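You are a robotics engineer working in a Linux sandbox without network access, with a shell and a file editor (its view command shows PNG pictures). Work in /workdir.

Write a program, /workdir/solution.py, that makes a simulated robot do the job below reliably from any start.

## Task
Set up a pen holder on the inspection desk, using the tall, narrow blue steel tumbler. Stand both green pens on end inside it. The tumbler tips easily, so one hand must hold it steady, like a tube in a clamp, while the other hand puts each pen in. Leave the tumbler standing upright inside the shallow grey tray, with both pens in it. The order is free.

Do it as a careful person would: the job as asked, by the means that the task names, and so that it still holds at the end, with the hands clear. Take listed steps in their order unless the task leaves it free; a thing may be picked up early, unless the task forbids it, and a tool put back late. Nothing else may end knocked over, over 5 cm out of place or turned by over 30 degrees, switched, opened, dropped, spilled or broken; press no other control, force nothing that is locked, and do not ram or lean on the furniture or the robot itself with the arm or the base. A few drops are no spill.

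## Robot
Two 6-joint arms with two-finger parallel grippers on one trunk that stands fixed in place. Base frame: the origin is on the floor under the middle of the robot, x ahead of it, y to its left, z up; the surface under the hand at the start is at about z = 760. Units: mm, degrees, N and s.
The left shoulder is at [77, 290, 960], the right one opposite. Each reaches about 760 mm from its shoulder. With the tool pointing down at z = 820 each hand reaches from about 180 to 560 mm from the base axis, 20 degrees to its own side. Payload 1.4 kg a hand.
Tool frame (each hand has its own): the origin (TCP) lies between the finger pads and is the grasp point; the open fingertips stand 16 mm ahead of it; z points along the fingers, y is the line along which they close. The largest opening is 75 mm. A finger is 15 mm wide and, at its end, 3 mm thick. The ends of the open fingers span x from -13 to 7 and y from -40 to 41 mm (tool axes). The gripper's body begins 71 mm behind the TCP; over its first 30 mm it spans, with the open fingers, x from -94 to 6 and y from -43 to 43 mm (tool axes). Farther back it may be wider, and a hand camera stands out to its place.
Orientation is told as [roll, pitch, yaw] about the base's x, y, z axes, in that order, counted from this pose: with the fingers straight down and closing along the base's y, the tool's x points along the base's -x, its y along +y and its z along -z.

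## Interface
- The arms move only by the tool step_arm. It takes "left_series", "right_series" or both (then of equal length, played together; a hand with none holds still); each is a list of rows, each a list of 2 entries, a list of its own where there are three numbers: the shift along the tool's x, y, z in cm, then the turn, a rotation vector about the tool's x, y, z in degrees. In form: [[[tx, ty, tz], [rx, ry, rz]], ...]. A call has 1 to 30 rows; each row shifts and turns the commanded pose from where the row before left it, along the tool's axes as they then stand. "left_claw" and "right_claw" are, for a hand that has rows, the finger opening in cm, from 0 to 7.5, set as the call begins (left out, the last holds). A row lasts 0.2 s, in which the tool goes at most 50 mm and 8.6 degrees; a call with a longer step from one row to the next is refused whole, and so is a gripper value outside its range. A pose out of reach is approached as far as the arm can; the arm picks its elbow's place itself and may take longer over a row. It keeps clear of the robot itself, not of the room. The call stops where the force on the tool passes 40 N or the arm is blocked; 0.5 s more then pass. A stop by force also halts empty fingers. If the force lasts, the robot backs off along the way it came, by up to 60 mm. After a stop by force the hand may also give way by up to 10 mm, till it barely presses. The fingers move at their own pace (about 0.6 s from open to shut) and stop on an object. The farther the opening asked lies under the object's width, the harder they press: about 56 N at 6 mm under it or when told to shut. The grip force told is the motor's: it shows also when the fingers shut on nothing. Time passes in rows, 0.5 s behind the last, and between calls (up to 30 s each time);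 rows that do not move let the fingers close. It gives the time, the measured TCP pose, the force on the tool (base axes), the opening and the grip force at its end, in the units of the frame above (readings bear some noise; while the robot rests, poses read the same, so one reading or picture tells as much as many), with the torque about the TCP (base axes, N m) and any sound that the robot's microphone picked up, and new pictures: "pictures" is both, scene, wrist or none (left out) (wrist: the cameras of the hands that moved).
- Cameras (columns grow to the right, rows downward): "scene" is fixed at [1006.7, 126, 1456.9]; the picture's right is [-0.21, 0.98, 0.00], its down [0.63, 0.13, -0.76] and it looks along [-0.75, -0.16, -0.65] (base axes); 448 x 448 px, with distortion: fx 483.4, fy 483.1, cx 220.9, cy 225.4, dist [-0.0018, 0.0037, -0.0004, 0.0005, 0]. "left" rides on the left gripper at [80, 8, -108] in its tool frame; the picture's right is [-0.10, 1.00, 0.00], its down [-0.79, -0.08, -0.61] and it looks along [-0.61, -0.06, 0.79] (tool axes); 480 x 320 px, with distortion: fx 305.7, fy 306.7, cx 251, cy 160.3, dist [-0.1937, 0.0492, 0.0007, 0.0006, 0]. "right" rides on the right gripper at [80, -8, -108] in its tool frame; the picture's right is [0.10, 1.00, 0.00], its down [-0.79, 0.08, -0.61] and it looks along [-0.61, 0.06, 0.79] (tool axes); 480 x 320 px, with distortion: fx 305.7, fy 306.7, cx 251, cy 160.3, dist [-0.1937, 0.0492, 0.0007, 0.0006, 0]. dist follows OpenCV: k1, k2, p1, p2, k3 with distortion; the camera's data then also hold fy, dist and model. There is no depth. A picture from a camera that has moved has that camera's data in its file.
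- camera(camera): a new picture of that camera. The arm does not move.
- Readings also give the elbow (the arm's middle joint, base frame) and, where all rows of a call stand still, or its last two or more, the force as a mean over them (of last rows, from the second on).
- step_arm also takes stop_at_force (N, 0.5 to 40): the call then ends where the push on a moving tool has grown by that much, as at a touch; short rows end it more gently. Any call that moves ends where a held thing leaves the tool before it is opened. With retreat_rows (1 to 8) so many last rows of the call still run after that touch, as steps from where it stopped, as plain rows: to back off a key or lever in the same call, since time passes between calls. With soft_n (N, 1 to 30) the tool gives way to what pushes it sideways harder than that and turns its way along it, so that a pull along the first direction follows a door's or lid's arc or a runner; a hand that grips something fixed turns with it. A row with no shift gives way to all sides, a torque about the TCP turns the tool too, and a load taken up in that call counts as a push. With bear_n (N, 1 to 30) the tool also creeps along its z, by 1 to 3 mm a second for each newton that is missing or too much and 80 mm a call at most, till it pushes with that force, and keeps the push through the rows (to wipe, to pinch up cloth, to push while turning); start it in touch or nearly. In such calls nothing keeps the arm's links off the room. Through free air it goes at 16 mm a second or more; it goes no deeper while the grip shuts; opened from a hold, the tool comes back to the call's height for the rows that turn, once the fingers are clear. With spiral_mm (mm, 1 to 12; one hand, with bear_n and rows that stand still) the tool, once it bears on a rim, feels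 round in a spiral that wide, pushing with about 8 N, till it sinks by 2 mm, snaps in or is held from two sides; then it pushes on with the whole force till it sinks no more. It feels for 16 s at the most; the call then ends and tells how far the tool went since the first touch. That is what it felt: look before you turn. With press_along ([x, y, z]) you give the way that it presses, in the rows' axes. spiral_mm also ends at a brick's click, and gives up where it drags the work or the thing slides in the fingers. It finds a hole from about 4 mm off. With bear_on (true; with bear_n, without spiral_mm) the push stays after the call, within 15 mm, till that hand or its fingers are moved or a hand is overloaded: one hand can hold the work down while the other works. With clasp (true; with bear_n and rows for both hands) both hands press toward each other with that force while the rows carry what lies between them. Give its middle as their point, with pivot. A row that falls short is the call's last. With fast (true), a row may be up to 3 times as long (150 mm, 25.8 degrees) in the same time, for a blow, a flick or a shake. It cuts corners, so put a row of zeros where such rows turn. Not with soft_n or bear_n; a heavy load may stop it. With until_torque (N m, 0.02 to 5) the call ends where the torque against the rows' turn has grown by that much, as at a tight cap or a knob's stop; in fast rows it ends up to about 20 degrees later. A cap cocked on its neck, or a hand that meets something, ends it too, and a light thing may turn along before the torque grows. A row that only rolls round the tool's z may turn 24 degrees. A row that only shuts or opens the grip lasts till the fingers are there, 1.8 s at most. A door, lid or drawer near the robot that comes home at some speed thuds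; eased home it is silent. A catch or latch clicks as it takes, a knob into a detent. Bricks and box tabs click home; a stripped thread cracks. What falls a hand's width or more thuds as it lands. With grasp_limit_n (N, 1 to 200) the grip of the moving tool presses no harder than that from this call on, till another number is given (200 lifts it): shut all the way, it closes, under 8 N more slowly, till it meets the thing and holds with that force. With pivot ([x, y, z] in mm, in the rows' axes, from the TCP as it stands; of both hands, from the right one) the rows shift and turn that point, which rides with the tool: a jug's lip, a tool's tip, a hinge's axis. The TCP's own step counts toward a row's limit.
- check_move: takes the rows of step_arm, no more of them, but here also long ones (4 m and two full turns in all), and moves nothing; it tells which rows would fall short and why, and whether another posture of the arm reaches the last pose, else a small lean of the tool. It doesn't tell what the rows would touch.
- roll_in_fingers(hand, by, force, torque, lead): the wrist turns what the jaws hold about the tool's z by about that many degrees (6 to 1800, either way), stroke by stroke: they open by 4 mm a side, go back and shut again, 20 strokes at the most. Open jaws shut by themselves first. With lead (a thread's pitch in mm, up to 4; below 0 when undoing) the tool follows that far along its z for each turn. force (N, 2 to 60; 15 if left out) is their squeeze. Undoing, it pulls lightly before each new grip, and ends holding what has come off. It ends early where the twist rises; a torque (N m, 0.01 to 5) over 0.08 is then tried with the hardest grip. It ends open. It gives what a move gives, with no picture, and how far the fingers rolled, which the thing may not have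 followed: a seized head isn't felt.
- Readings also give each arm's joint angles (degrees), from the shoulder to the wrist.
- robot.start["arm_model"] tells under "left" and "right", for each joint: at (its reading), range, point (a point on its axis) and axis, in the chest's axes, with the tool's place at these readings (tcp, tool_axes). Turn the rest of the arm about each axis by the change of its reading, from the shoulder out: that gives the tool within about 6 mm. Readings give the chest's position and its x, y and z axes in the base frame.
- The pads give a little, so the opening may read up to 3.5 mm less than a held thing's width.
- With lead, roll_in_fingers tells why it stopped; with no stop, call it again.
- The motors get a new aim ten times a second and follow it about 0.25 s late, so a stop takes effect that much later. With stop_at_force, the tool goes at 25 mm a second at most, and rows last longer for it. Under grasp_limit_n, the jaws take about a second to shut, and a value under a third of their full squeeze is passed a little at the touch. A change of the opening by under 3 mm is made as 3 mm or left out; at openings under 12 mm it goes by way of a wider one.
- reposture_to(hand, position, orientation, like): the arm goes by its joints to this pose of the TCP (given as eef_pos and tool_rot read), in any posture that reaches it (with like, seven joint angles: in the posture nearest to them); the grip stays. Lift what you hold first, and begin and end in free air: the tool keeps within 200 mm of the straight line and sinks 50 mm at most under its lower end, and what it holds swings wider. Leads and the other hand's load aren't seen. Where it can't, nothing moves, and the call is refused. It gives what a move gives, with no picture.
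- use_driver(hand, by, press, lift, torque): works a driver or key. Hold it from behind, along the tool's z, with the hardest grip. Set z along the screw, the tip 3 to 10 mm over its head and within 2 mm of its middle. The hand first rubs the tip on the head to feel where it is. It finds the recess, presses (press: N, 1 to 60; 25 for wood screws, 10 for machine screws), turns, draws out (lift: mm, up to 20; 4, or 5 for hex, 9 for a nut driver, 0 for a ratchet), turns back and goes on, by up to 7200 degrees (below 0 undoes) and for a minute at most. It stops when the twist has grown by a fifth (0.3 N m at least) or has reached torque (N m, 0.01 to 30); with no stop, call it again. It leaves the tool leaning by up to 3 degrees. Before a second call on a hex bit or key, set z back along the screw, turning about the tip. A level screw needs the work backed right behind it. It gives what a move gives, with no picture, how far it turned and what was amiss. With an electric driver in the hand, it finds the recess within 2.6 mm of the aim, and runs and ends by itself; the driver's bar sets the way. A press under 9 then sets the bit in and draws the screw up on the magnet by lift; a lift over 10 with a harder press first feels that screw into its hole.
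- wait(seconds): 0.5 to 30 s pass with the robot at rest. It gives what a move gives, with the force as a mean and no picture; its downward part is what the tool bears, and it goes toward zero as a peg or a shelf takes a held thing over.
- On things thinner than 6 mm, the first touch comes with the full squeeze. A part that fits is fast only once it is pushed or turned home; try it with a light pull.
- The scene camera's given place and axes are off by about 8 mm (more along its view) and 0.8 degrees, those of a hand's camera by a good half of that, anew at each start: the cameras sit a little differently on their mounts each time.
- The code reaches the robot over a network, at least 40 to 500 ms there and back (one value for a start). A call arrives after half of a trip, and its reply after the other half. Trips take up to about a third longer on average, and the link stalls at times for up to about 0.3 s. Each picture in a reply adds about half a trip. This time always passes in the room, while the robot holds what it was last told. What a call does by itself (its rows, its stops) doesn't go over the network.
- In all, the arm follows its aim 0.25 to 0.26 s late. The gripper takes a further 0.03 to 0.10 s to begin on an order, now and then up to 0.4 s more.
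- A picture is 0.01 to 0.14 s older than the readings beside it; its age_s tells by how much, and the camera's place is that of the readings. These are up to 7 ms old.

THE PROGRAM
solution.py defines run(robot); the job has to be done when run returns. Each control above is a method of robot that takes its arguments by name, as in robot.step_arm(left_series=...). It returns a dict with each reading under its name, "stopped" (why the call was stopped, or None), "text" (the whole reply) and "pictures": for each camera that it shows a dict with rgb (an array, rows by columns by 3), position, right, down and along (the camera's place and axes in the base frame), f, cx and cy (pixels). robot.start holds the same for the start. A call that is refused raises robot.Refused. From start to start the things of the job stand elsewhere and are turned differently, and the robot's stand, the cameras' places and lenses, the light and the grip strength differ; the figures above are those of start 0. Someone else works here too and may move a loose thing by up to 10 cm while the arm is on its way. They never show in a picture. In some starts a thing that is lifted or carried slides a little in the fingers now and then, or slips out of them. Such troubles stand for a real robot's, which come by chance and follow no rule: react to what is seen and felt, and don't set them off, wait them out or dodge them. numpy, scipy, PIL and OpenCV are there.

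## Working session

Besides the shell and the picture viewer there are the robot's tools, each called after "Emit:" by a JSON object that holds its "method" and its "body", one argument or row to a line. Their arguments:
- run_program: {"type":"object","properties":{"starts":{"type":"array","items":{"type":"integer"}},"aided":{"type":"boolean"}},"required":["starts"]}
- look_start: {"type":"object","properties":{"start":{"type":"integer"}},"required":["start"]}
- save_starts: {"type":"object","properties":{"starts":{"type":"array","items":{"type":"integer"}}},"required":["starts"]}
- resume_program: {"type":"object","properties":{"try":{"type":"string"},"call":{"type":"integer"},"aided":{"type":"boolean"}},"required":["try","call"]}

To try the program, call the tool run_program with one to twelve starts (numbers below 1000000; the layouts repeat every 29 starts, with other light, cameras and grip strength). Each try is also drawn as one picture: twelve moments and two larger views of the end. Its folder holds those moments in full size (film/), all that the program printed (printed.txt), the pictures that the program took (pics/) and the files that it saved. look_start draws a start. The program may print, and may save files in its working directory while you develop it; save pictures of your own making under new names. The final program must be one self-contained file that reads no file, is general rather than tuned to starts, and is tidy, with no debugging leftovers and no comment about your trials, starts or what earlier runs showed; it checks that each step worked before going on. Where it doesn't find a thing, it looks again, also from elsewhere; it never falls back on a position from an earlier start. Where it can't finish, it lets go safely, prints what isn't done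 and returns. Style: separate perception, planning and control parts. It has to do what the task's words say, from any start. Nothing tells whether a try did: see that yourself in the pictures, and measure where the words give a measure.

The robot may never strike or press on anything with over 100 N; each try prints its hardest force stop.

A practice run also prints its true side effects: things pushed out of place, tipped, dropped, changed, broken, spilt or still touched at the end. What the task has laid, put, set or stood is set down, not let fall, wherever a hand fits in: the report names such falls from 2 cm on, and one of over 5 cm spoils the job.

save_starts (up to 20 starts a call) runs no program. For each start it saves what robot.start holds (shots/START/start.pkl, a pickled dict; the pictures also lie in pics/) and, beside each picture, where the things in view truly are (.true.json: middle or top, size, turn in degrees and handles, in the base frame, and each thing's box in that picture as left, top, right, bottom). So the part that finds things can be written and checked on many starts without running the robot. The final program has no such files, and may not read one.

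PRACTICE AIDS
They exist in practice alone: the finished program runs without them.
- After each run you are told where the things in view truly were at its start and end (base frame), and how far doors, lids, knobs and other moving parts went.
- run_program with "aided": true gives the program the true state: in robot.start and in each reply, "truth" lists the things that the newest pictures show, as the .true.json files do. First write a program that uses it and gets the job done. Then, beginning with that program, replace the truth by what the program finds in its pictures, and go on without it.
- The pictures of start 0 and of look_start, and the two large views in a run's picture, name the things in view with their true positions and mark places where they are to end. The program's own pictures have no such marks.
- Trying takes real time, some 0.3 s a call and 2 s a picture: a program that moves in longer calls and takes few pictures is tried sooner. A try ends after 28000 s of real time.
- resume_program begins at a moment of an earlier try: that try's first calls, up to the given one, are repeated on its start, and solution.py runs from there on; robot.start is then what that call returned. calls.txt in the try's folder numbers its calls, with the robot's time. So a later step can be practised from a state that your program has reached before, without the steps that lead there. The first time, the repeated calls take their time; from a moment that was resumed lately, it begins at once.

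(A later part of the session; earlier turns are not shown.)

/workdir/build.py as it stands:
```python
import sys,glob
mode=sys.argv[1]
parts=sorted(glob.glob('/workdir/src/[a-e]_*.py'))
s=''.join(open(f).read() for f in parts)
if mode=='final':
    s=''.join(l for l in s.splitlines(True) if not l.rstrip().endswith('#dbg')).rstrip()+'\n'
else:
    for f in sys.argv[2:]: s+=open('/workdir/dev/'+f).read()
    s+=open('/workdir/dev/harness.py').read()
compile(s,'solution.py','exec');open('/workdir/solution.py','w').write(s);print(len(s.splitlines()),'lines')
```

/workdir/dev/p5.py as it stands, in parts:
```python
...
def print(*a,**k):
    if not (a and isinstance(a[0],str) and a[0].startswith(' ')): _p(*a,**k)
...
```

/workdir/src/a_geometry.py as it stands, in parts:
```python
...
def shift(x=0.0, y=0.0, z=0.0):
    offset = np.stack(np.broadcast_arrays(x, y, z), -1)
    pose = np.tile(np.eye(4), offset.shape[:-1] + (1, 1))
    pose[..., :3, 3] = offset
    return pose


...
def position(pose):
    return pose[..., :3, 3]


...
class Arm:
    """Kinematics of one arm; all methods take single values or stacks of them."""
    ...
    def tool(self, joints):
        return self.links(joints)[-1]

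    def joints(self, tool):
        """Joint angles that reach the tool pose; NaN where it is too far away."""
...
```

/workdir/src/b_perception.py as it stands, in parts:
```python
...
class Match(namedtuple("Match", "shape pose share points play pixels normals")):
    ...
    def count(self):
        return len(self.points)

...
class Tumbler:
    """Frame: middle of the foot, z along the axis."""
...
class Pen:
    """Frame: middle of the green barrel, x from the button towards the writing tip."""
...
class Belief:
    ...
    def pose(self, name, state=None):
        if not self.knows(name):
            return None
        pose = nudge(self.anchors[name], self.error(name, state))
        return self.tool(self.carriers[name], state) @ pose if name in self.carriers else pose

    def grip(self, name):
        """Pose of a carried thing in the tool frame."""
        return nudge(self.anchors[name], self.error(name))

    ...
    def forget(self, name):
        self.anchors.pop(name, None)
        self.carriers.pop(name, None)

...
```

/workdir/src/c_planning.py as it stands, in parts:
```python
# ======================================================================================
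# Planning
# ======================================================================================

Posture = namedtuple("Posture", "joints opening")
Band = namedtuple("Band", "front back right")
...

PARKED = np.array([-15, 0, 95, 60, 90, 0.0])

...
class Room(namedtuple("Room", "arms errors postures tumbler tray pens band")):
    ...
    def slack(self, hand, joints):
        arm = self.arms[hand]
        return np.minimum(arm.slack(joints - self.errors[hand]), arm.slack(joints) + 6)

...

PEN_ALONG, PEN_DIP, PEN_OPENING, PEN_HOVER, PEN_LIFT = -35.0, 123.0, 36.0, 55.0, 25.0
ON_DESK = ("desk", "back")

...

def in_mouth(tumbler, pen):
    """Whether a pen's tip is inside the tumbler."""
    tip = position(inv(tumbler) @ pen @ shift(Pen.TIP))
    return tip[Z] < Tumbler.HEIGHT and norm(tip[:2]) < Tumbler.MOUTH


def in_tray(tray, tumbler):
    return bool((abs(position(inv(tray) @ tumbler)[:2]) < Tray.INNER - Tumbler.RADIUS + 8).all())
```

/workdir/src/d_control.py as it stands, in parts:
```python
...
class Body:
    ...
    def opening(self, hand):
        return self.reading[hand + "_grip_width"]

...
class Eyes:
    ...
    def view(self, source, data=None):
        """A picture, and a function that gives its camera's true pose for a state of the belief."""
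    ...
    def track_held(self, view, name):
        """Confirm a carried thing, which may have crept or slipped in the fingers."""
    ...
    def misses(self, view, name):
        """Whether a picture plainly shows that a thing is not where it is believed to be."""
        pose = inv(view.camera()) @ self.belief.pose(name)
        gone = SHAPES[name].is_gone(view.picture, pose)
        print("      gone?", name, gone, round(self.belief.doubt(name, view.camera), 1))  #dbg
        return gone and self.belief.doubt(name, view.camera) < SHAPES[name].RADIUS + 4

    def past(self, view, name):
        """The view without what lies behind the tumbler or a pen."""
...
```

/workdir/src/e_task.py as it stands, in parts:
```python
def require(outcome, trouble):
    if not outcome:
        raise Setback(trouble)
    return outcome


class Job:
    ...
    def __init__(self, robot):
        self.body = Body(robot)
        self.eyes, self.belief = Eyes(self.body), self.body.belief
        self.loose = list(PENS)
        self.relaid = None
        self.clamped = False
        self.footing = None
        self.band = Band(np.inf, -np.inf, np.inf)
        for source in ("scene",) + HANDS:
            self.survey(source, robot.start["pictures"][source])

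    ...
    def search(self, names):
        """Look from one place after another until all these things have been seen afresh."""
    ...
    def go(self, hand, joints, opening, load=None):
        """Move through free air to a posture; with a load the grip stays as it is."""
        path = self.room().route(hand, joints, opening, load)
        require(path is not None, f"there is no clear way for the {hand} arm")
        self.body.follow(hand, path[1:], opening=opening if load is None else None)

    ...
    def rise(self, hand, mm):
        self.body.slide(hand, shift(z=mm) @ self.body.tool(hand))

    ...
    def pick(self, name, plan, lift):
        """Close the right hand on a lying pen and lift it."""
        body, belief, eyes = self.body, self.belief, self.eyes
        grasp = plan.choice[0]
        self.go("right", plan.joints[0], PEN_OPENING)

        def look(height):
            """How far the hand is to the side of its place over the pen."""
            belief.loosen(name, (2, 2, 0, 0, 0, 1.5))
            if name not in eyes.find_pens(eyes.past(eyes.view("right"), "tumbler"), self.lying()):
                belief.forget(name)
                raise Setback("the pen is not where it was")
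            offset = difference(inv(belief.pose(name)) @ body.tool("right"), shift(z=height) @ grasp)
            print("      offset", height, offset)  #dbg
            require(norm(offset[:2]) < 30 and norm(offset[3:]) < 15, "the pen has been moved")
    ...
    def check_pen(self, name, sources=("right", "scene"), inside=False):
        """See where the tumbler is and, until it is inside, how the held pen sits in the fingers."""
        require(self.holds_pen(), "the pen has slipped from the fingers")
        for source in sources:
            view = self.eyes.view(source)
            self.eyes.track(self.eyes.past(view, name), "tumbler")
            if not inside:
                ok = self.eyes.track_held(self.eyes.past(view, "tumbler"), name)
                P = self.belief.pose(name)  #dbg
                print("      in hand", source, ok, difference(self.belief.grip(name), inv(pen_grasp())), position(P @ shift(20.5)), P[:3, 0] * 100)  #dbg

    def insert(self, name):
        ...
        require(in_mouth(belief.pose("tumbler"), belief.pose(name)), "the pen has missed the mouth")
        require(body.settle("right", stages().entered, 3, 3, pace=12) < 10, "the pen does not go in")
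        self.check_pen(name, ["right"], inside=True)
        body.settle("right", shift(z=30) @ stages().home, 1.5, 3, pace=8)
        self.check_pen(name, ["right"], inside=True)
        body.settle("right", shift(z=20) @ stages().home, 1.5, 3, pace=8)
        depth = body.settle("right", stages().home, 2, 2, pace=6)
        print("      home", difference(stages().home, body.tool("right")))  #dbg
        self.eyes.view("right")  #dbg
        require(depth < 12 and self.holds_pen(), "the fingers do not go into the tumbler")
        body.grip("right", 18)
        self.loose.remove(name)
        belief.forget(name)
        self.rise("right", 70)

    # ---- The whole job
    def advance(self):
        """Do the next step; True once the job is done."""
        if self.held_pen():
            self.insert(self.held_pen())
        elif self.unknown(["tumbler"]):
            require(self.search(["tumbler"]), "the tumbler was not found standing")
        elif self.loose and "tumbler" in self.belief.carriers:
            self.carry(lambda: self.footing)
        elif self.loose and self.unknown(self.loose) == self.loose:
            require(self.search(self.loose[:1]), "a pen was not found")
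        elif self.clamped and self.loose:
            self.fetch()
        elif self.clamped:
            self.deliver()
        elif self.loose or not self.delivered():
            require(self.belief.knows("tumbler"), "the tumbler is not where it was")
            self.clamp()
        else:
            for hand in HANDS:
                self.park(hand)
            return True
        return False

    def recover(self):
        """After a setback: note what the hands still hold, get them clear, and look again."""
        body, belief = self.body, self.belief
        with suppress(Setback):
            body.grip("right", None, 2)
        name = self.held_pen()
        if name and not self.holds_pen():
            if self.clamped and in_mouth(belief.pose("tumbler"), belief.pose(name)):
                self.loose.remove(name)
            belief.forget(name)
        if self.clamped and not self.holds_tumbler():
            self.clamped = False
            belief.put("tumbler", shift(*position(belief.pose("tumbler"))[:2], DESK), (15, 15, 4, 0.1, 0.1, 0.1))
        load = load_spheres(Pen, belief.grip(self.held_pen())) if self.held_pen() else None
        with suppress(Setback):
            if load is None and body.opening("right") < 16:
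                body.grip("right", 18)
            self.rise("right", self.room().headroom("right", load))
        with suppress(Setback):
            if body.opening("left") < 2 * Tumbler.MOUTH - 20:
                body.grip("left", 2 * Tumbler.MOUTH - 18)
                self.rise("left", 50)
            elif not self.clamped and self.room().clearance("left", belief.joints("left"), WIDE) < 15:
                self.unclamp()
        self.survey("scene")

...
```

View /workdir/runs/012_start1/film.png

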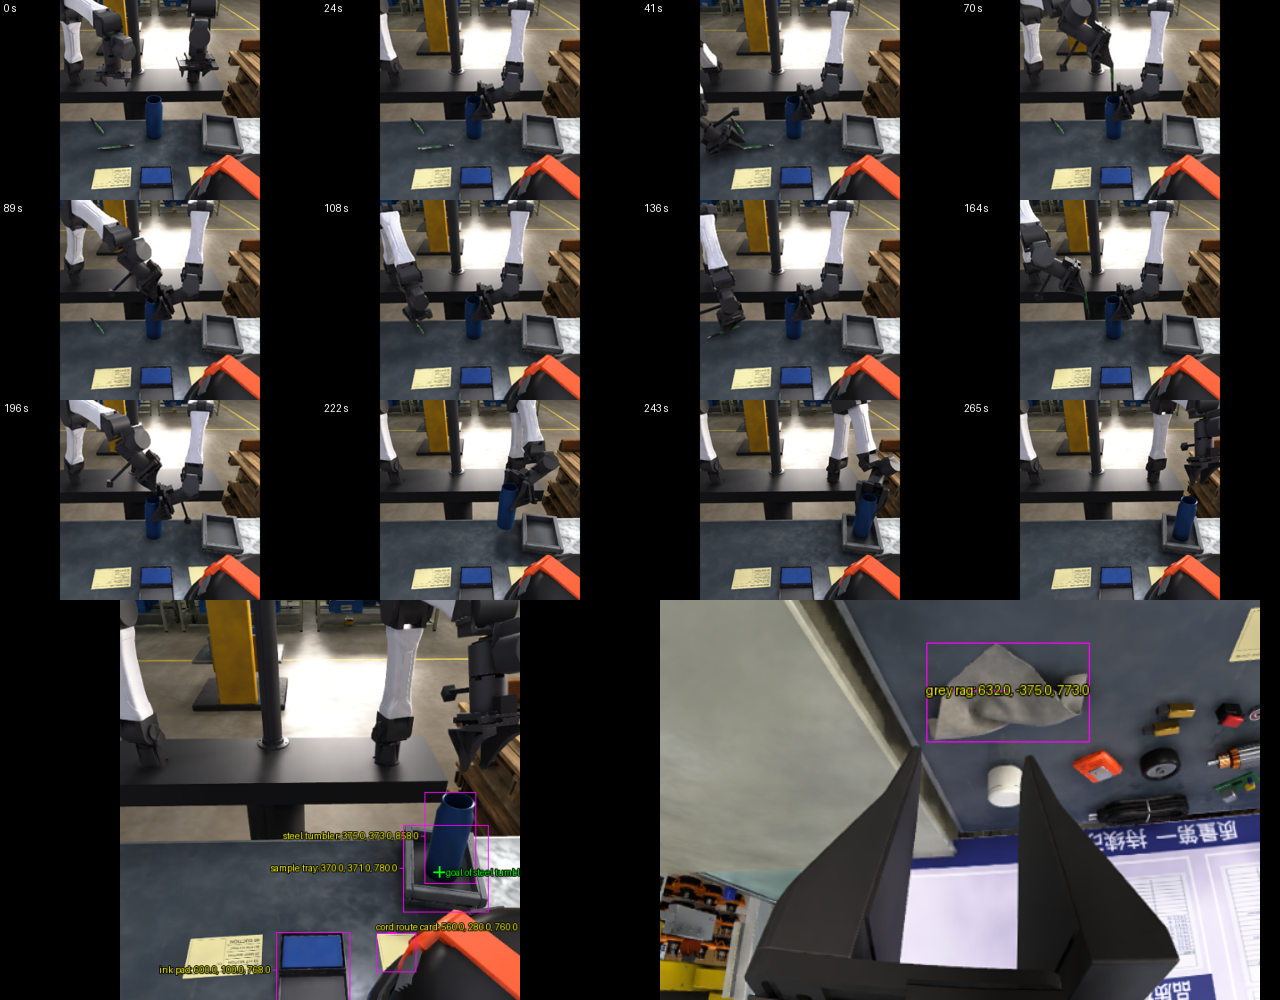

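```bash
cd /workdir; cat > dev/sm.py <<'E'
# one-line digest per run: key events and margins
import sys,re,pickle,numpy as np
for run in sys.argv[1:]:
    t=open(f'/workdir/runs/{run.split("/")[-1]}/trace.txt').read()
    ev=[]
    for l in t.splitlines():
        if l.startswith('  fetch'): w=l.split(); ev.append(w[1][:5]+(w[3] if w[2]=='pen' else ''))
        elif l.startswith('Setback'): ev.append('!'+l[9:].replace('stopped in row','row')[:46])
        elif l.startswith(('Done','Not done')): ev.append(l[:4] if l[0]=='D' else l)
    touch=[round(float(x)) for x in re.findall(r'touched (\S+)',t)]
    home=[round(float(np.linalg.norm([float(v) for v in x.split()[:3]]))) for x in re.findall(r'home \[(.*?)\]',t)]
    F=[np.linalg.norm(eval(x)) for x in re.findall(r' F (\[.*?\])',t)]
    tum=re.findall(r"\('mbler', (\S+), (\S+), (\S+), \S+, (\S+)\)",t)
    print(run.split('/')[-1],' '.join(ev),'| touch',touch,'home',home,'Fmax',round(max(F)),'refused',t.count('REFUSED'),'notinhand',len(re.findall(r'in hand \w+ False',t)),'tiltmax',max([float(x[3]) for x in tum],default=None))
E
python3 dev/sm.py runs/012_*; grep -v "settle\|fuse\|pointing\|gone?" runs/012_start1/trace.txt | cut -c1-190 | tail -62
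```

```text
012_start1 pick2 relay1 pick1 Done | touch [-2, -1, 1, 0, 1] home [1, 2] Fmax 8 refused 0 notinhand 0 tiltmax 2.0
012_start10 pick2 !row 6 (right hand): the held thing left the to pick2 !row 6 (right hand): the held thing left the to pick2 pick1 !row 6 (right hand): the held thing left the to pick1 Done | touch [5, 5, 3, 0, 0, -6] home [1, 2] Fmax 8 refused 1 notinhand 0 tiltmax 2.0
012_start13 relay2 !the pen has been moved. relay2 pick2 relay1 pick1 Done | touch [3, 2, 2, 0, 3, 1, -3] home [1, 0] Fmax 13 refused 2 notinhand 2 tiltmax 2.0
012_start3 relay2 pick2 relay1 pick1 Done | touch [2, 2, 3, -2, 0, 0, 1] home [2, 3] Fmax 9 refused 2 notinhand 0 tiltmax 3.0
    #102 camera scene ('mbler', 352, 93, 850, 67, 0) ('pen', 353, 96, 978, -13, 89) (' tray', 370, 371, 780, -11, 0)
      in hand scene True [ 0.6 -1.4  1.9 -0.7 -1.3  1. ] [354.6  93.6 978.3] [  -0.3   -3.  -100. ]
    #103 r n7  t 178.3 [346.7, 82.5, 995.6] F [-0.1, -0.4, 2.1] w 9.0 31.4 
    #104 r n3  t 179.8 [348.4, 81.9, 985.7] F [0.2, -1.3, 1.6] w 9.0 30.9 
    #105 camera right ('mbler', 352, 93, 850, 67, 0) ('pen', 352, 89, 922, -58, 86) (' tray', 370, 371, 780, -11, 0)
    #106 r n5  t 182.1 [347.5, 88.3, 969.3] F [-3.2, -2.5, -1.2] w 9.0 30.9 
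    #107 r n3  t 183.5 [347.3, 89.1, 970.7] F [-2.7, -3.5, -1.0] w 9.0 31.2 
    #108 camera right ('mbler', 352, 93, 850, 67, 0) ('pen', 351, 89, 906, -77, 80) (' tray', 370, 371, 780, -11, 0)
    #109 r n4  t 185.7 [348.1, 91.4, 965.2] F [1.3, 0.5, 1.3] w 9.0 31.3 
    #110 r n3  t 187.1 [346.8, 89.6, 958.4] F [1.0, -0.6, 2.2] w 9.0 31.2 
    #111 r n3  t 188.5 [346.3, 89.3, 958.4] F [-3.7, -1.9, -0.1] w 9.0 31.2 
    #112 r n5  t 190.3 [347.3, 91.3, 945.5] F [0.3, -0.5, 1.9] w 9.0 30.9 
    #113 r n3  t 191.8 [346.2, 89.8, 939.6] F [0.7, 0.0, 1.3] w 9.0 31.1 
      home [ 0.7  0.3  1.5 -0.1  0.2  0.1]
    #114 camera right ('mbler', 352, 93, 850, 67, 0) ('pen', 350, 90, 875, -77, 80) (' tray', 370, 371, 780, -11, 0)
    #115 r n4 {'right_claw': 1.8} t 194.1 [346.9, 91.0, 941.2] F [-1.74, -1.55, 0.62] w 18.0 0.1 
    #116 r n7  t 196.3 [345.9, 87.6, 997.3] F [-0.6, -0.4, -2.4] w 18.0 0.0 
    #117 r n21 {'right_claw': 3.6} t 201.5 [381.7, -380.3, 1024.8] F [2.4, -1.1, 1.7] w 36.0 0.0 
    #118 camera scene ('mbler', 352, 93, 850, 67, 0) ('pen', 361, 89, 834, -108, 97) (' tray', 370, 371, 780, -11, 0)
      carried [352.7  91.1 759.8] 0.0 grasp [  4.1  -0.6 113.2]
    #119 l n6  t 204.1 [344.9, 94.5, 875.5] F [-0.2, -0.2, -5.8] w 66.1 48.9 
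    #120 l n6  t 206.1 [355.1, 91.7, 885.6] F [-1.3, -0.5, -5.2] w 66.1 48.2 
    #121 camera scene ('mbler', 353, 94, 865, 68, 1) ('pen', 362, 90, 849, -109, 98) (' tray', 370, 371, 780, -11, 0)
      carried [354.4  92.6 775.9] 0.7 grasp [  3.7  -0.  113.1]
    #122 l n16  t 210.8 [362.6, 155.2, 892.4] F [2.6, 0.1, -2.6] w 66.1 48.2 
    #123 l n4  t 212.4 [359.5, 157.8, 889.1] F [2.7, -0.9, -3.7] w 66.1 48.5 
    #124 camera scene ('mbler', 356, 159, 870, 81, 1) ('pen', 366, 157, 853, -94, 97) (' tray', 370, 371, 780, -11, 0)
      carried [358.  155.5 779.3] 1.1 grasp [  3.2   1.4 112.9]
    #125 l n15  t 217.0 [363.7, 221.3, 887.5] F [3.0, -0.4, -4.1] w 66.1 49.0 
    #126 camera scene ('mbler', 360, 223, 868, 94, 2) ('pen', 369, 222, 852, -83, 99) (' tray', 370, 371, 780, -11, 0)
      carried [359.5 218.  777.5] 0.7 grasp [  3.4   1.6 112.8]
    #127 l n11  t 220.7 [360.9, 220.8, 925.1] F [0.4, -1.4, -4.8] w 66.1 48.4 
    #128 l n3  t 222.2 [364.1, 221.6, 929.1] F [-1.4, -1.5, -5.0] w 66.1 48.0 
    #129 camera scene ('mbler', 360, 224, 910, 94, 2) ('pen', 369, 223, 893, -84, 99) (' tray', 370, 371, 780, -11, 0)
      carried [358.6 218.3 818.2] 1.1 grasp [  4.1   1.4 112.8]
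    #130 l n15  t 226.8 [371.3, 284.3, 934.0] F [2.5, 1.8, -3.3] w 66.1 48.0 
    #131 l n4  t 228.5 [368.3, 283.7, 930.4] F [1.3, 1.2, -0.5] w 66.1 48.8 
    #132 camera scene ('mbler', 364, 286, 912, 106, 1) ('pen', 373, 287, 895, -70, 98) (' tray', 370, 371, 780, -11, 0)
      carried [363.6 280.4 820.3] 0.7 grasp [  4.7   1.6 112.1]
    #133 l n15  t 233.0 [370.9, 346.4, 925.0] F [-0.4, -0.9, -0.7] w 66.1 48.5 
    #134 l n3  t 234.5 [372.3, 347.9, 926.3] F [-3.1, -2.7, -2.9] w 66.1 48.5 
    #135 camera scene ('mbler', 367, 350, 908, 119, 1) ('pen', 376, 354, 891, -58, 98) (' tray', 370, 371, 780, -11, 0)
      carried [366.9 343.9 817.3] 0.5 grasp [  5.5   1.4 111.4]
    #136 l n7  t 237.4 [375.3, 368.2, 925.5] F [-1.6, -3.0, -2.0] w 66.1 48.5 
    #137 camera scene ('mbler', 370, 370, 907, 122, 1) ('pen', 378, 375, 890, -55, 98) (' tray', 370, 371, 780, -11, 0)
      carried [369.2 364.3 816.9] 0.7 grasp [  5.4   1.1 111.4]
    #138 l n10  t 241.0 [380.2, 373.3, 891.8] F [1.1, -1.1, 0.0] w 66.1 48.3 
    #139 l n4  t 242.6 [375.5, 369.1, 885.8] F [-0.4, 0.6, -0.1] w 66.1 48.5 
    #140 camera scene ('mbler', 370, 372, 867, 123, 0) ('pen', 379, 376, 851, -52, 97) (' tray', 370, 371, 780, -11, 0)
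    #141 l n7 {'bear_n': 3} t 245.8 [378.0, 369.9, 876.0] F [-0.97, 0.85, 2.79] w 66.1 48.2 
    #142 l n7 {'bear_n': 3} t 248.1 [379.5, 369.7, 876.0] F [-1.49, 0.31, 4.61] w 66.1 48.1 
      touched 0.8948911066681831
    #143 l n4 {'left_claw': 7.5} t 250.3 [379.4, 369.8, 876.1] F [0.12, -0.17, -0.15] w 75.1 0.0 
    #144 l n11  t 253.3 [317.8, 402.6, 883.6] F [0.9, -1.8, -0.1] w 75.1 0.1 
    #145 l n15 {'left_claw': 3.6} t 257.2 [375.3, 389.7, 1026.8] F [-2.8, 0.2, -2.7] w 36.0 0.0 
    #146 camera scene ('mbler', 375, 373, 858, 122, 0) ('pen', 384, 377, 842, -52, 97) (' tray', 370, 371, 780, -11, 0)
    #147 l n9 {'left_claw': 7.5} t 260.7 [232.1, 292.7, 1017.0] F [1.3, -0.4, 1.7] w 75.1 0.1 
    #148 camera left ('mbler', 375, 373, 858, 122, 0) ('pen', 384, 377, 842, -52, 97) (' tray', 370, 371, 780, -11, 0)
    #149 camera scene ('mbler', 375, 373, 858, 122, 0) ('pen', 384, 377, 842, -52, 97) (' tray', 370, 371, 780, -11, 0)
    #150 l n8 {'left_claw': 3.6} t 264.6 [367.3, 386.7, 1022.2] F [-3.3, -1.3, -1.7] w 36.0 0.1 
Done: both pens stand in the tumbler, and the tumbler stands in the tray.
cpu 13
```

```bash
cd /workdir; export OMP_NUM_THREADS=1 OPENBLAS_NUM_THREADS=1; rm -rf dev/src_v3; cp -r src dev/src_v3
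python3 - <<'E'
def sub(p,pairs):
    p='/workdir/src/'+p;s=open(p).read()
    for a,b in pairs:
        assert s.count(a)==1,(p,a,s.count(a))
        s=s.replace(a,b)
    open(p,'w').write(s)
sub('c_planning.py',[
('PARKED = np.array([-15, 0, 95, 60, 90, 0.0])','PARKED = np.array([-15, 0, 83, 72, 90, 0.0])'),
('''def in_mouth(tumbler, pen):
    """Whether a pen's tip is inside the tumbler."""
    tip = position(inv(tumbler) @ pen @ shift(Pen.TIP))
    return tip[Z] < Tumbler.HEIGHT and norm(tip[:2]) < Tumbler.MOUTH
''','''def in_mouth(tumbler, pen):
    """Whether a pen's tip is inside the tumbler."""
    tip = position(inv(tumbler) @ pen @ shift(Pen.TIP))
    return tip[Z] < Tumbler.HEIGHT and norm(tip[:2]) < Tumbler.MOUTH


def over_mouth(tumbler, pen):
    """Whether a pen that fell from here might well land in the tumbler."""
    return norm(position(inv(tumbler) @ pen @ shift(Pen.TIP))[:2]) < 2 * Tumbler.MOUTH
'''),
])
sub('e_task.py',[
('def require(outcome, trouble):','''# ======================================================================================
# The job
# ======================================================================================

def require(outcome, trouble):'''),
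('''        self.relaid = None
''','''        self.lost_over_mouth = set()
        self.relaid = None
'''),
('''                ok = self.eyes.track_held(self.eyes.past(view, "tumbler"), name)
''','''                self.eyes.track_held(self.eyes.past(view, "tumbler"), name)
'''),
('print("      in hand", source, ok, difference','print("      in hand", source, difference'),
('''        self.eyes.view("right")  #dbg
''',''),
('''        body.grip("right", 18)
        self.loose.remove(name)
        belief.forget(name)
        self.rise("right", 70)
''','''        body.grip("right", PEN_RELEASE)
        self.rise("right", 70)
        require(self.eyes.misses(self.eyes.view("right"), name), "the pen has not left the fingers")
        self.loose.remove(name)
        belief.forget(name)

    def seek_pen(self, name):
        """Search the desk for a pen. One that was lost over the mouth and lies nowhere has fallen in."""
        if not self.search([name]):
            require(name in self.lost_over_mouth, "a pen was not found")
            self.loose.remove(name)
'''),
('''            require(self.search(self.loose[:1]), "a pen was not found")
''','''            self.seek_pen(self.loose[0])
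'''),
('''            if self.clamped and in_mouth(belief.pose("tumbler"), belief.pose(name)):
                self.loose.remove(name)
            belief.forget(name)
''','''            if self.clamped and in_mouth(belief.pose("tumbler"), belief.pose(name)):
                self.loose.remove(name)
            elif self.clamped and over_mouth(belief.pose("tumbler"), belief.pose(name)):
                self.lost_over_mouth.add(name)
            belief.forget(name)
'''),
('''            if load is None and body.opening("right") < 16:
                body.grip("right", 18)
''','''            if load is None and body.opening("right") < PEN_RELEASE - 2:
                body.grip("right", PEN_RELEASE)
'''),
('''        self.go("right", plan.joints[0], PEN_OPENING)

        def look(height):''','''        self.lost_over_mouth.discard(name)
        self.go("right", plan.joints[0], PEN_OPENING)

        def look(height):'''),
])
sub('c_planning.py',[
('''PEN_ALONG, PEN_DIP, PEN_OPENING, PEN_HOVER, PEN_LIFT = -35.0, 123.0, 36.0, 55.0, 25.0
''','''PEN_ALONG, PEN_DIP = -35.0, 123.0
PEN_OPENING, PEN_RELEASE = 36.0, 18.0
PEN_HOVER, PEN_LIFT = 55.0, 25.0
''')])
E
python3 - <<'E'
exec(open('/workdir/dev/lib.py').read())
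a=Arm('left',[0,0,960]);print(position(a.tool(PARKED)),a.slack(PARKED))
E
sed -i "s/len(re.findall(r'in hand \\\\w+ False',t))/t.count('gone? pen 1 False')*0/" dev/sm.py
python3 build.py dev; awk 'length>120 && !/#dbg/ {print FILENAME": "FNR": "length}' src/*.py
```

```text
[ 366.7  382.2 1077. ] 16.0
1902 lines
src/b_perception.py: 302: 122
src/c_planning.py: 236: 123
src/c_planning.py: 331: 122
src/c_planning.py: 390: 121
```

Emit:
{"method": "run_program", "body": {
  "starts": [4,16,20,22,26,28],
  "aided": true
}}

```text
start 4: the program ran to its end; ended at 236 s after 153 calls; force stops 0; side effects: none; picture: runs/013_start4/film.png
truly, at the start (base frame, mm): steel tumbler middle [315.0, 68.0, 850.0], turned 85.0 degrees; pen middle [376.0, -317.0, 765.0], turned -124.0 degrees; flask top [315.0, 68.0, 768.0], turned 85.0 degrees; pen middle [306.0, -162.0, 765.0], turned -66.0 degrees; sample tray top [384.0, 311.0, 768.0], turned 98.0 degrees; head route card middle [560.0, -100.0, 760.0], turned -87.0 degrees; sample tray middle [384.0, 311.0, 780.0], turned 98.0 degrees; ink pad middle [600.0, 50.0, 768.0], turned -90.0 degrees; cord route card middle [560.0, 230.0, 760.0], turned -90.0 degrees; qc desk right drawer middle [494.0, -198.0, 604.0], slid to 0.0 (shut 0.0, open 427.0); carbon brush middle [680.0, -210.0, 767.0], turned -93.0 degrees; rocker switch middle [690.0, -130.0, 774.0], turned -102.0 degrees; ball bearing middle [700.0, -80.0, 764.0], turned -111.0 degrees
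truly, at the end (base frame, mm): steel tumbler middle [391.0, 312.0, 858.0], turned 130.0 degrees; pen middle [383.0, 318.0, 844.0], turned -42.0 degrees; sample tray middle [384.0, 311.0, 780.0], turned 98.0 degrees; cord route card middle [560.0, 230.0, 760.0], turned -90.0 degrees; grey rag middle [632.0, -425.0, 773.0], its own corners [[604.0, -333.0, 761.0], [666.0, -415.0, 762.0], [652.0, -538.0, 764.0], [543.0, -433.0, 762.0]], 38% lying open
truly, parts that move: qc desk right drawer slides from 0 (shut) to 427 (open) mm: 0 at the start, 0 to 0 on the way, 0 at the end
[26] Setback: the pen is not where it was.
[153] Done: both pens stand in the tumbler, and the tumbler stands in the tray.
[153] cpu 13

start 16: the program ran to its end; ended at 349 s after 185 calls; force stops 0; side effects: none; picture: runs/013_start16/film.png
truly, at the start (base frame, mm): steel tumbler middle [452.0, -169.0, 850.0], turned 86.0 degrees; pen middle [372.0, -283.0, 765.0], turned -107.0 degrees; flask top [452.0, -169.0, 768.0], turned 86.0 degrees; pen middle [341.0, -92.0, 765.0], turned 109.0 degrees; sample tray top [411.0, 249.0, 768.0], turned 98.0 degrees; sample tray middle [411.0, 249.0, 780.0], turned 98.0 degrees; ink pad middle [650.0, 0.0, 768.0], turned -90.0 degrees; head route card middle [610.0, -150.0, 760.0], turned -87.0 degrees; cord route card middle [610.0, 180.0, 760.0], turned -90.0 degrees
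truly, at the end (base frame, mm): steel tumbler middle [420.0, 252.0, 858.0], turned -156.0 degrees; flask top [420.0, 252.0, 776.0], turned -156.0 degrees; sample tray top [411.0, 249.0, 768.0], turned 98.0 degrees; sample tray middle [411.0, 249.0, 780.0], turned 98.0 degrees; QC PASS stamp middle [610.0, 330.0, 799.0], turned -90.0 degrees
truly, parts that move: qc desk right drawer slides from 0 (shut) to 427 (open) mm: 0 at the start, 0 to 0 on the way, 0 at the end
[185] Done: both pens stand in the tumbler, and the tumbler stands in the tray.
[185] cpu 17

start 20: the program ran to its end; ended at 387 s after 196 calls; force stops 0; side effects: none; picture: runs/013_start20/film.png
truly, at the start (base frame, mm): steel tumbler middle [462.0, -17.0, 850.0], turned -171.0 degrees; pen middle [409.0, -237.0, 765.0], turned -35.0 degrees; flask top [462.0, -17.0, 768.0], turned -171.0 degrees; pen middle [450.0, -84.0, 765.0], turned -178.0 degrees; sample tray top [481.0, 186.0, 768.0], turned 28.0 degrees; sample tray middle [481.0, 186.0, 780.0], turned 28.0 degrees; head route card middle [660.0, -100.0, 760.0], turned -87.0 degrees; cord route card middle [660.0, 230.0, 760.0], turned -90.0 degrees; ink pad middle [700.0, 50.0, 768.0], turned -90.0 degrees
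truly, at the end (base frame, mm): steel tumbler middle [491.0, 189.0, 858.0], turned 171.0 degrees; pen middle [495.0, 200.0, 844.0], turned -113.0 degrees; sample tray top [481.0, 186.0, 768.0], turned 28.0 degrees; sample tray middle [481.0, 186.0, 780.0], turned 28.0 degrees; QC PASS stamp middle [660.0, 380.0, 799.0], turned -90.0 degrees
truly, parts that move: qc desk right drawer slides from 0 (shut) to 427 (open) mm: 0 at the start, 0 to 0 on the way, 0 at the end; qc desk left drawer slides from 0 (shut) to 427 (open) mm: 0 at the start, 0 to 0 on the way, 0 at the end
[196] Done: both pens stand in the tumbler, and the tumbler stands in the tray.
[196] cpu 19

start 22: the program ran to its end; ended at 258 s after 166 calls; force stops 0; side effects: none; picture: runs/013_start22/film.png
truly, at the start (base frame, mm): steel tumbler middle [455.0, 25.0, 850.0], turned -123.0 degrees; pen middle [466.0, -260.0, 765.0], turned -20.0 degrees; flask top [455.0, 25.0, 768.0], turned -123.0 degrees; pen middle [481.0, -122.0, 765.0], turned -44.0 degrees; sample tray top [488.0, 260.0, 768.0], turned 127.0 degrees; sample tray middle [488.0, 260.0, 780.0], turned 127.0 degrees; head route card middle [660.0, -100.0, 760.0], turned -87.0 degrees; cord route card middle [660.0, 230.0, 760.0], turned -90.0 degrees; ink pad middle [700.0, 50.0, 768.0], turned -90.0 degrees
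truly, at the end (base frame, mm): steel tumbler middle [490.0, 257.0, 858.0], turned -91.0 degrees; sample tray top [488.0, 260.0, 768.0], turned 127.0 degrees; sample tray middle [488.0, 260.0, 780.0], turned 127.0 degrees
truly, parts that move: qc desk left drawer slides from 0 (shut) to 427 (open) mm: 0 at the start, 0 to 0 on the way, 0 at the end; qc desk right drawer slides from 0 (shut) to 427 (open) mm: 0 at the start, 0 to 0 on the way, 0 at the end
[166] Done: both pens stand in the tumbler, and the tumbler stands in the tray.
[166] cpu 13

start 26: the program ran to its end; ended at 639 s after 418 calls; force stops 0; side effects: pen on the floor; picture: runs/013_start26/film.png
truly, at the start (base frame, mm): steel tumbler middle [459.0, -35.0, 850.0], turned -55.0 degrees; pen middle [489.0, -263.0, 765.0], turned 2.0 degrees; flask top [459.0, -35.0, 768.0], turned -55.0 degrees; pen middle [325.0, -33.0, 765.0], turned 104.0 degrees; sample tray top [421.0, 181.0, 768.0], turned -122.0 degrees; sample tray middle [421.0, 181.0, 780.0], turned -122.0 degrees; head route card middle [610.0, -100.0, 760.0], turned -87.0 degrees; ink pad middle [650.0, 50.0, 768.0], turned -90.0 degrees; cord route card middle [610.0, 230.0, 760.0], turned -90.0 degrees; qc desk right drawer middle [544.0, -198.0, 604.0], slid to 0.0 (shut 0.0, open 427.0); QC PASS stamp middle [610.0, 380.0, 799.0], turned -90.0 degrees; carbon brush middle [730.0, -210.0, 767.0], turned -93.0 degrees
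truly, at the end (base frame, mm): steel tumbler middle [383.0, 10.0, 850.0], turned -56.0 degrees; pen middle [334.0, -330.0, 766.0], turned 85.0 degrees; flask top [383.0, 10.0, 768.0], turned -56.0 degrees; pen middle [288.0, -144.0, 4.0], turned -79.0 degrees; sample tray top [421.0, 181.0, 768.0], turned -122.0 degrees; sample tray middle [421.0, 181.0, 780.0], turned -122.0 degrees; QC PASS stamp middle [610.0, 380.0, 799.0], turned -90.0 degrees; cord route card middle [610.0, 230.0, 760.0], turned -90.0 degrees; grey rag middle [682.0, -425.0, 773.0], its own corners [[654.0, -333.0, 761.0], [716.0, -415.0, 762.0], [702.0, -538.0, 764.0], [593.0, -433.0, 762.0]], 38% lying open
truly, parts that move: qc desk right drawer slides from 0 (shut) to 427 (open) mm: 0 at the start, 0 to 0 on the way, 0 at the end
[27] Setback: stopped in row 6 (right hand): the held thing left the tool; the commanded pose is now the measured one.
[65] Setback: stopped in row 6 (right hand): the held thing left the tool; the commanded pose is now the measured one.
[102] Setback: the pen has missed the mouth.
[109] Setback: the right hand did not arrive.
[133] Setback: stopped in row 6 (right hand): the held thing left the tool; the commanded pose is now the measured one.
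[188] Setback: the pen does not go in.
[209] Setback: the pen does not go in.
[213] Setback: stopped in row 14 (right hand): the held thing left the tool; the commanded pose is now the measured one.
[220] Setback: the pen is not where it was.
[273] Setback: the pen does not go in.
[281] Setback: the right hand did not arrive.
[303] Setback: the fingers came down on something.
[316] Setback: the fingers came down on something.
[341] Setback: the pen does not go in.
[362] Setback: the pen has missed the mouth.
[403] Setback: the pen has missed the mouth.
[418] Not done: pen 1 is not in the tumbler; pen 2 is not in the tumbler; the tumbler does not stand in the tray.
[418] cpu 35

start 28: the program ran to its end; ended at 310 s after 163 calls; force stops 0; side effects: none; picture: runs/013_start28/film.png
truly, at the start (base frame, mm): steel tumbler middle [504.0, 107.0, 850.0], turned -112.0 degrees; pen middle [429.0, -217.0, 765.0], turned -123.0 degrees; pen middle [431.0, -38.0, 765.0], turned -24.0 degrees; sample tray top [460.0, 269.0, 768.0], turned -88.0 degrees; sample tray middle [460.0, 269.0, 780.0], turned -88.0 degrees; cord route card middle [610.0, 280.0, 760.0], turned -90.0 degrees; head route card middle [610.0, -50.0, 760.0], turned -87.0 degrees; ink pad middle [650.0, 100.0, 768.0], turned -90.0 degrees; QC PASS stamp middle [610.0, 430.0, 799.0], turned -90.0 degrees; qc desk right drawer middle [544.0, -147.0, 604.0], slid to 0.0 (shut 0.0, open 427.0)
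truly, at the end (base frame, mm): steel tumbler middle [471.0, 272.0, 858.0], turned -62.0 degrees; pen middle [465.0, 265.0, 842.0], turned -53.0 degrees; sample tray middle [460.0, 269.0, 780.0], turned -88.0 degrees; QC PASS stamp middle [610.0, 430.0, 799.0], turned -90.0 degrees; grey rag middle [682.0, -375.0, 773.0], its own corners [[654.0, -283.0, 761.0], [716.0, -365.0, 762.0], [702.0, -488.0, 764.0], [593.0, -383.0, 762.0]], 38% lying open; cord route card middle [610.0, 280.0, 760.0], turned -90.0 degrees
truly, parts that move: qc desk right drawer slides from 0 (shut) to 427 (open) mm: 0 at the start, 0 to 0 on the way, 0 at the end
[163] Done: both pens stand in the tumbler, and the tumbler stands in the tray.
[163] cpu 13
```

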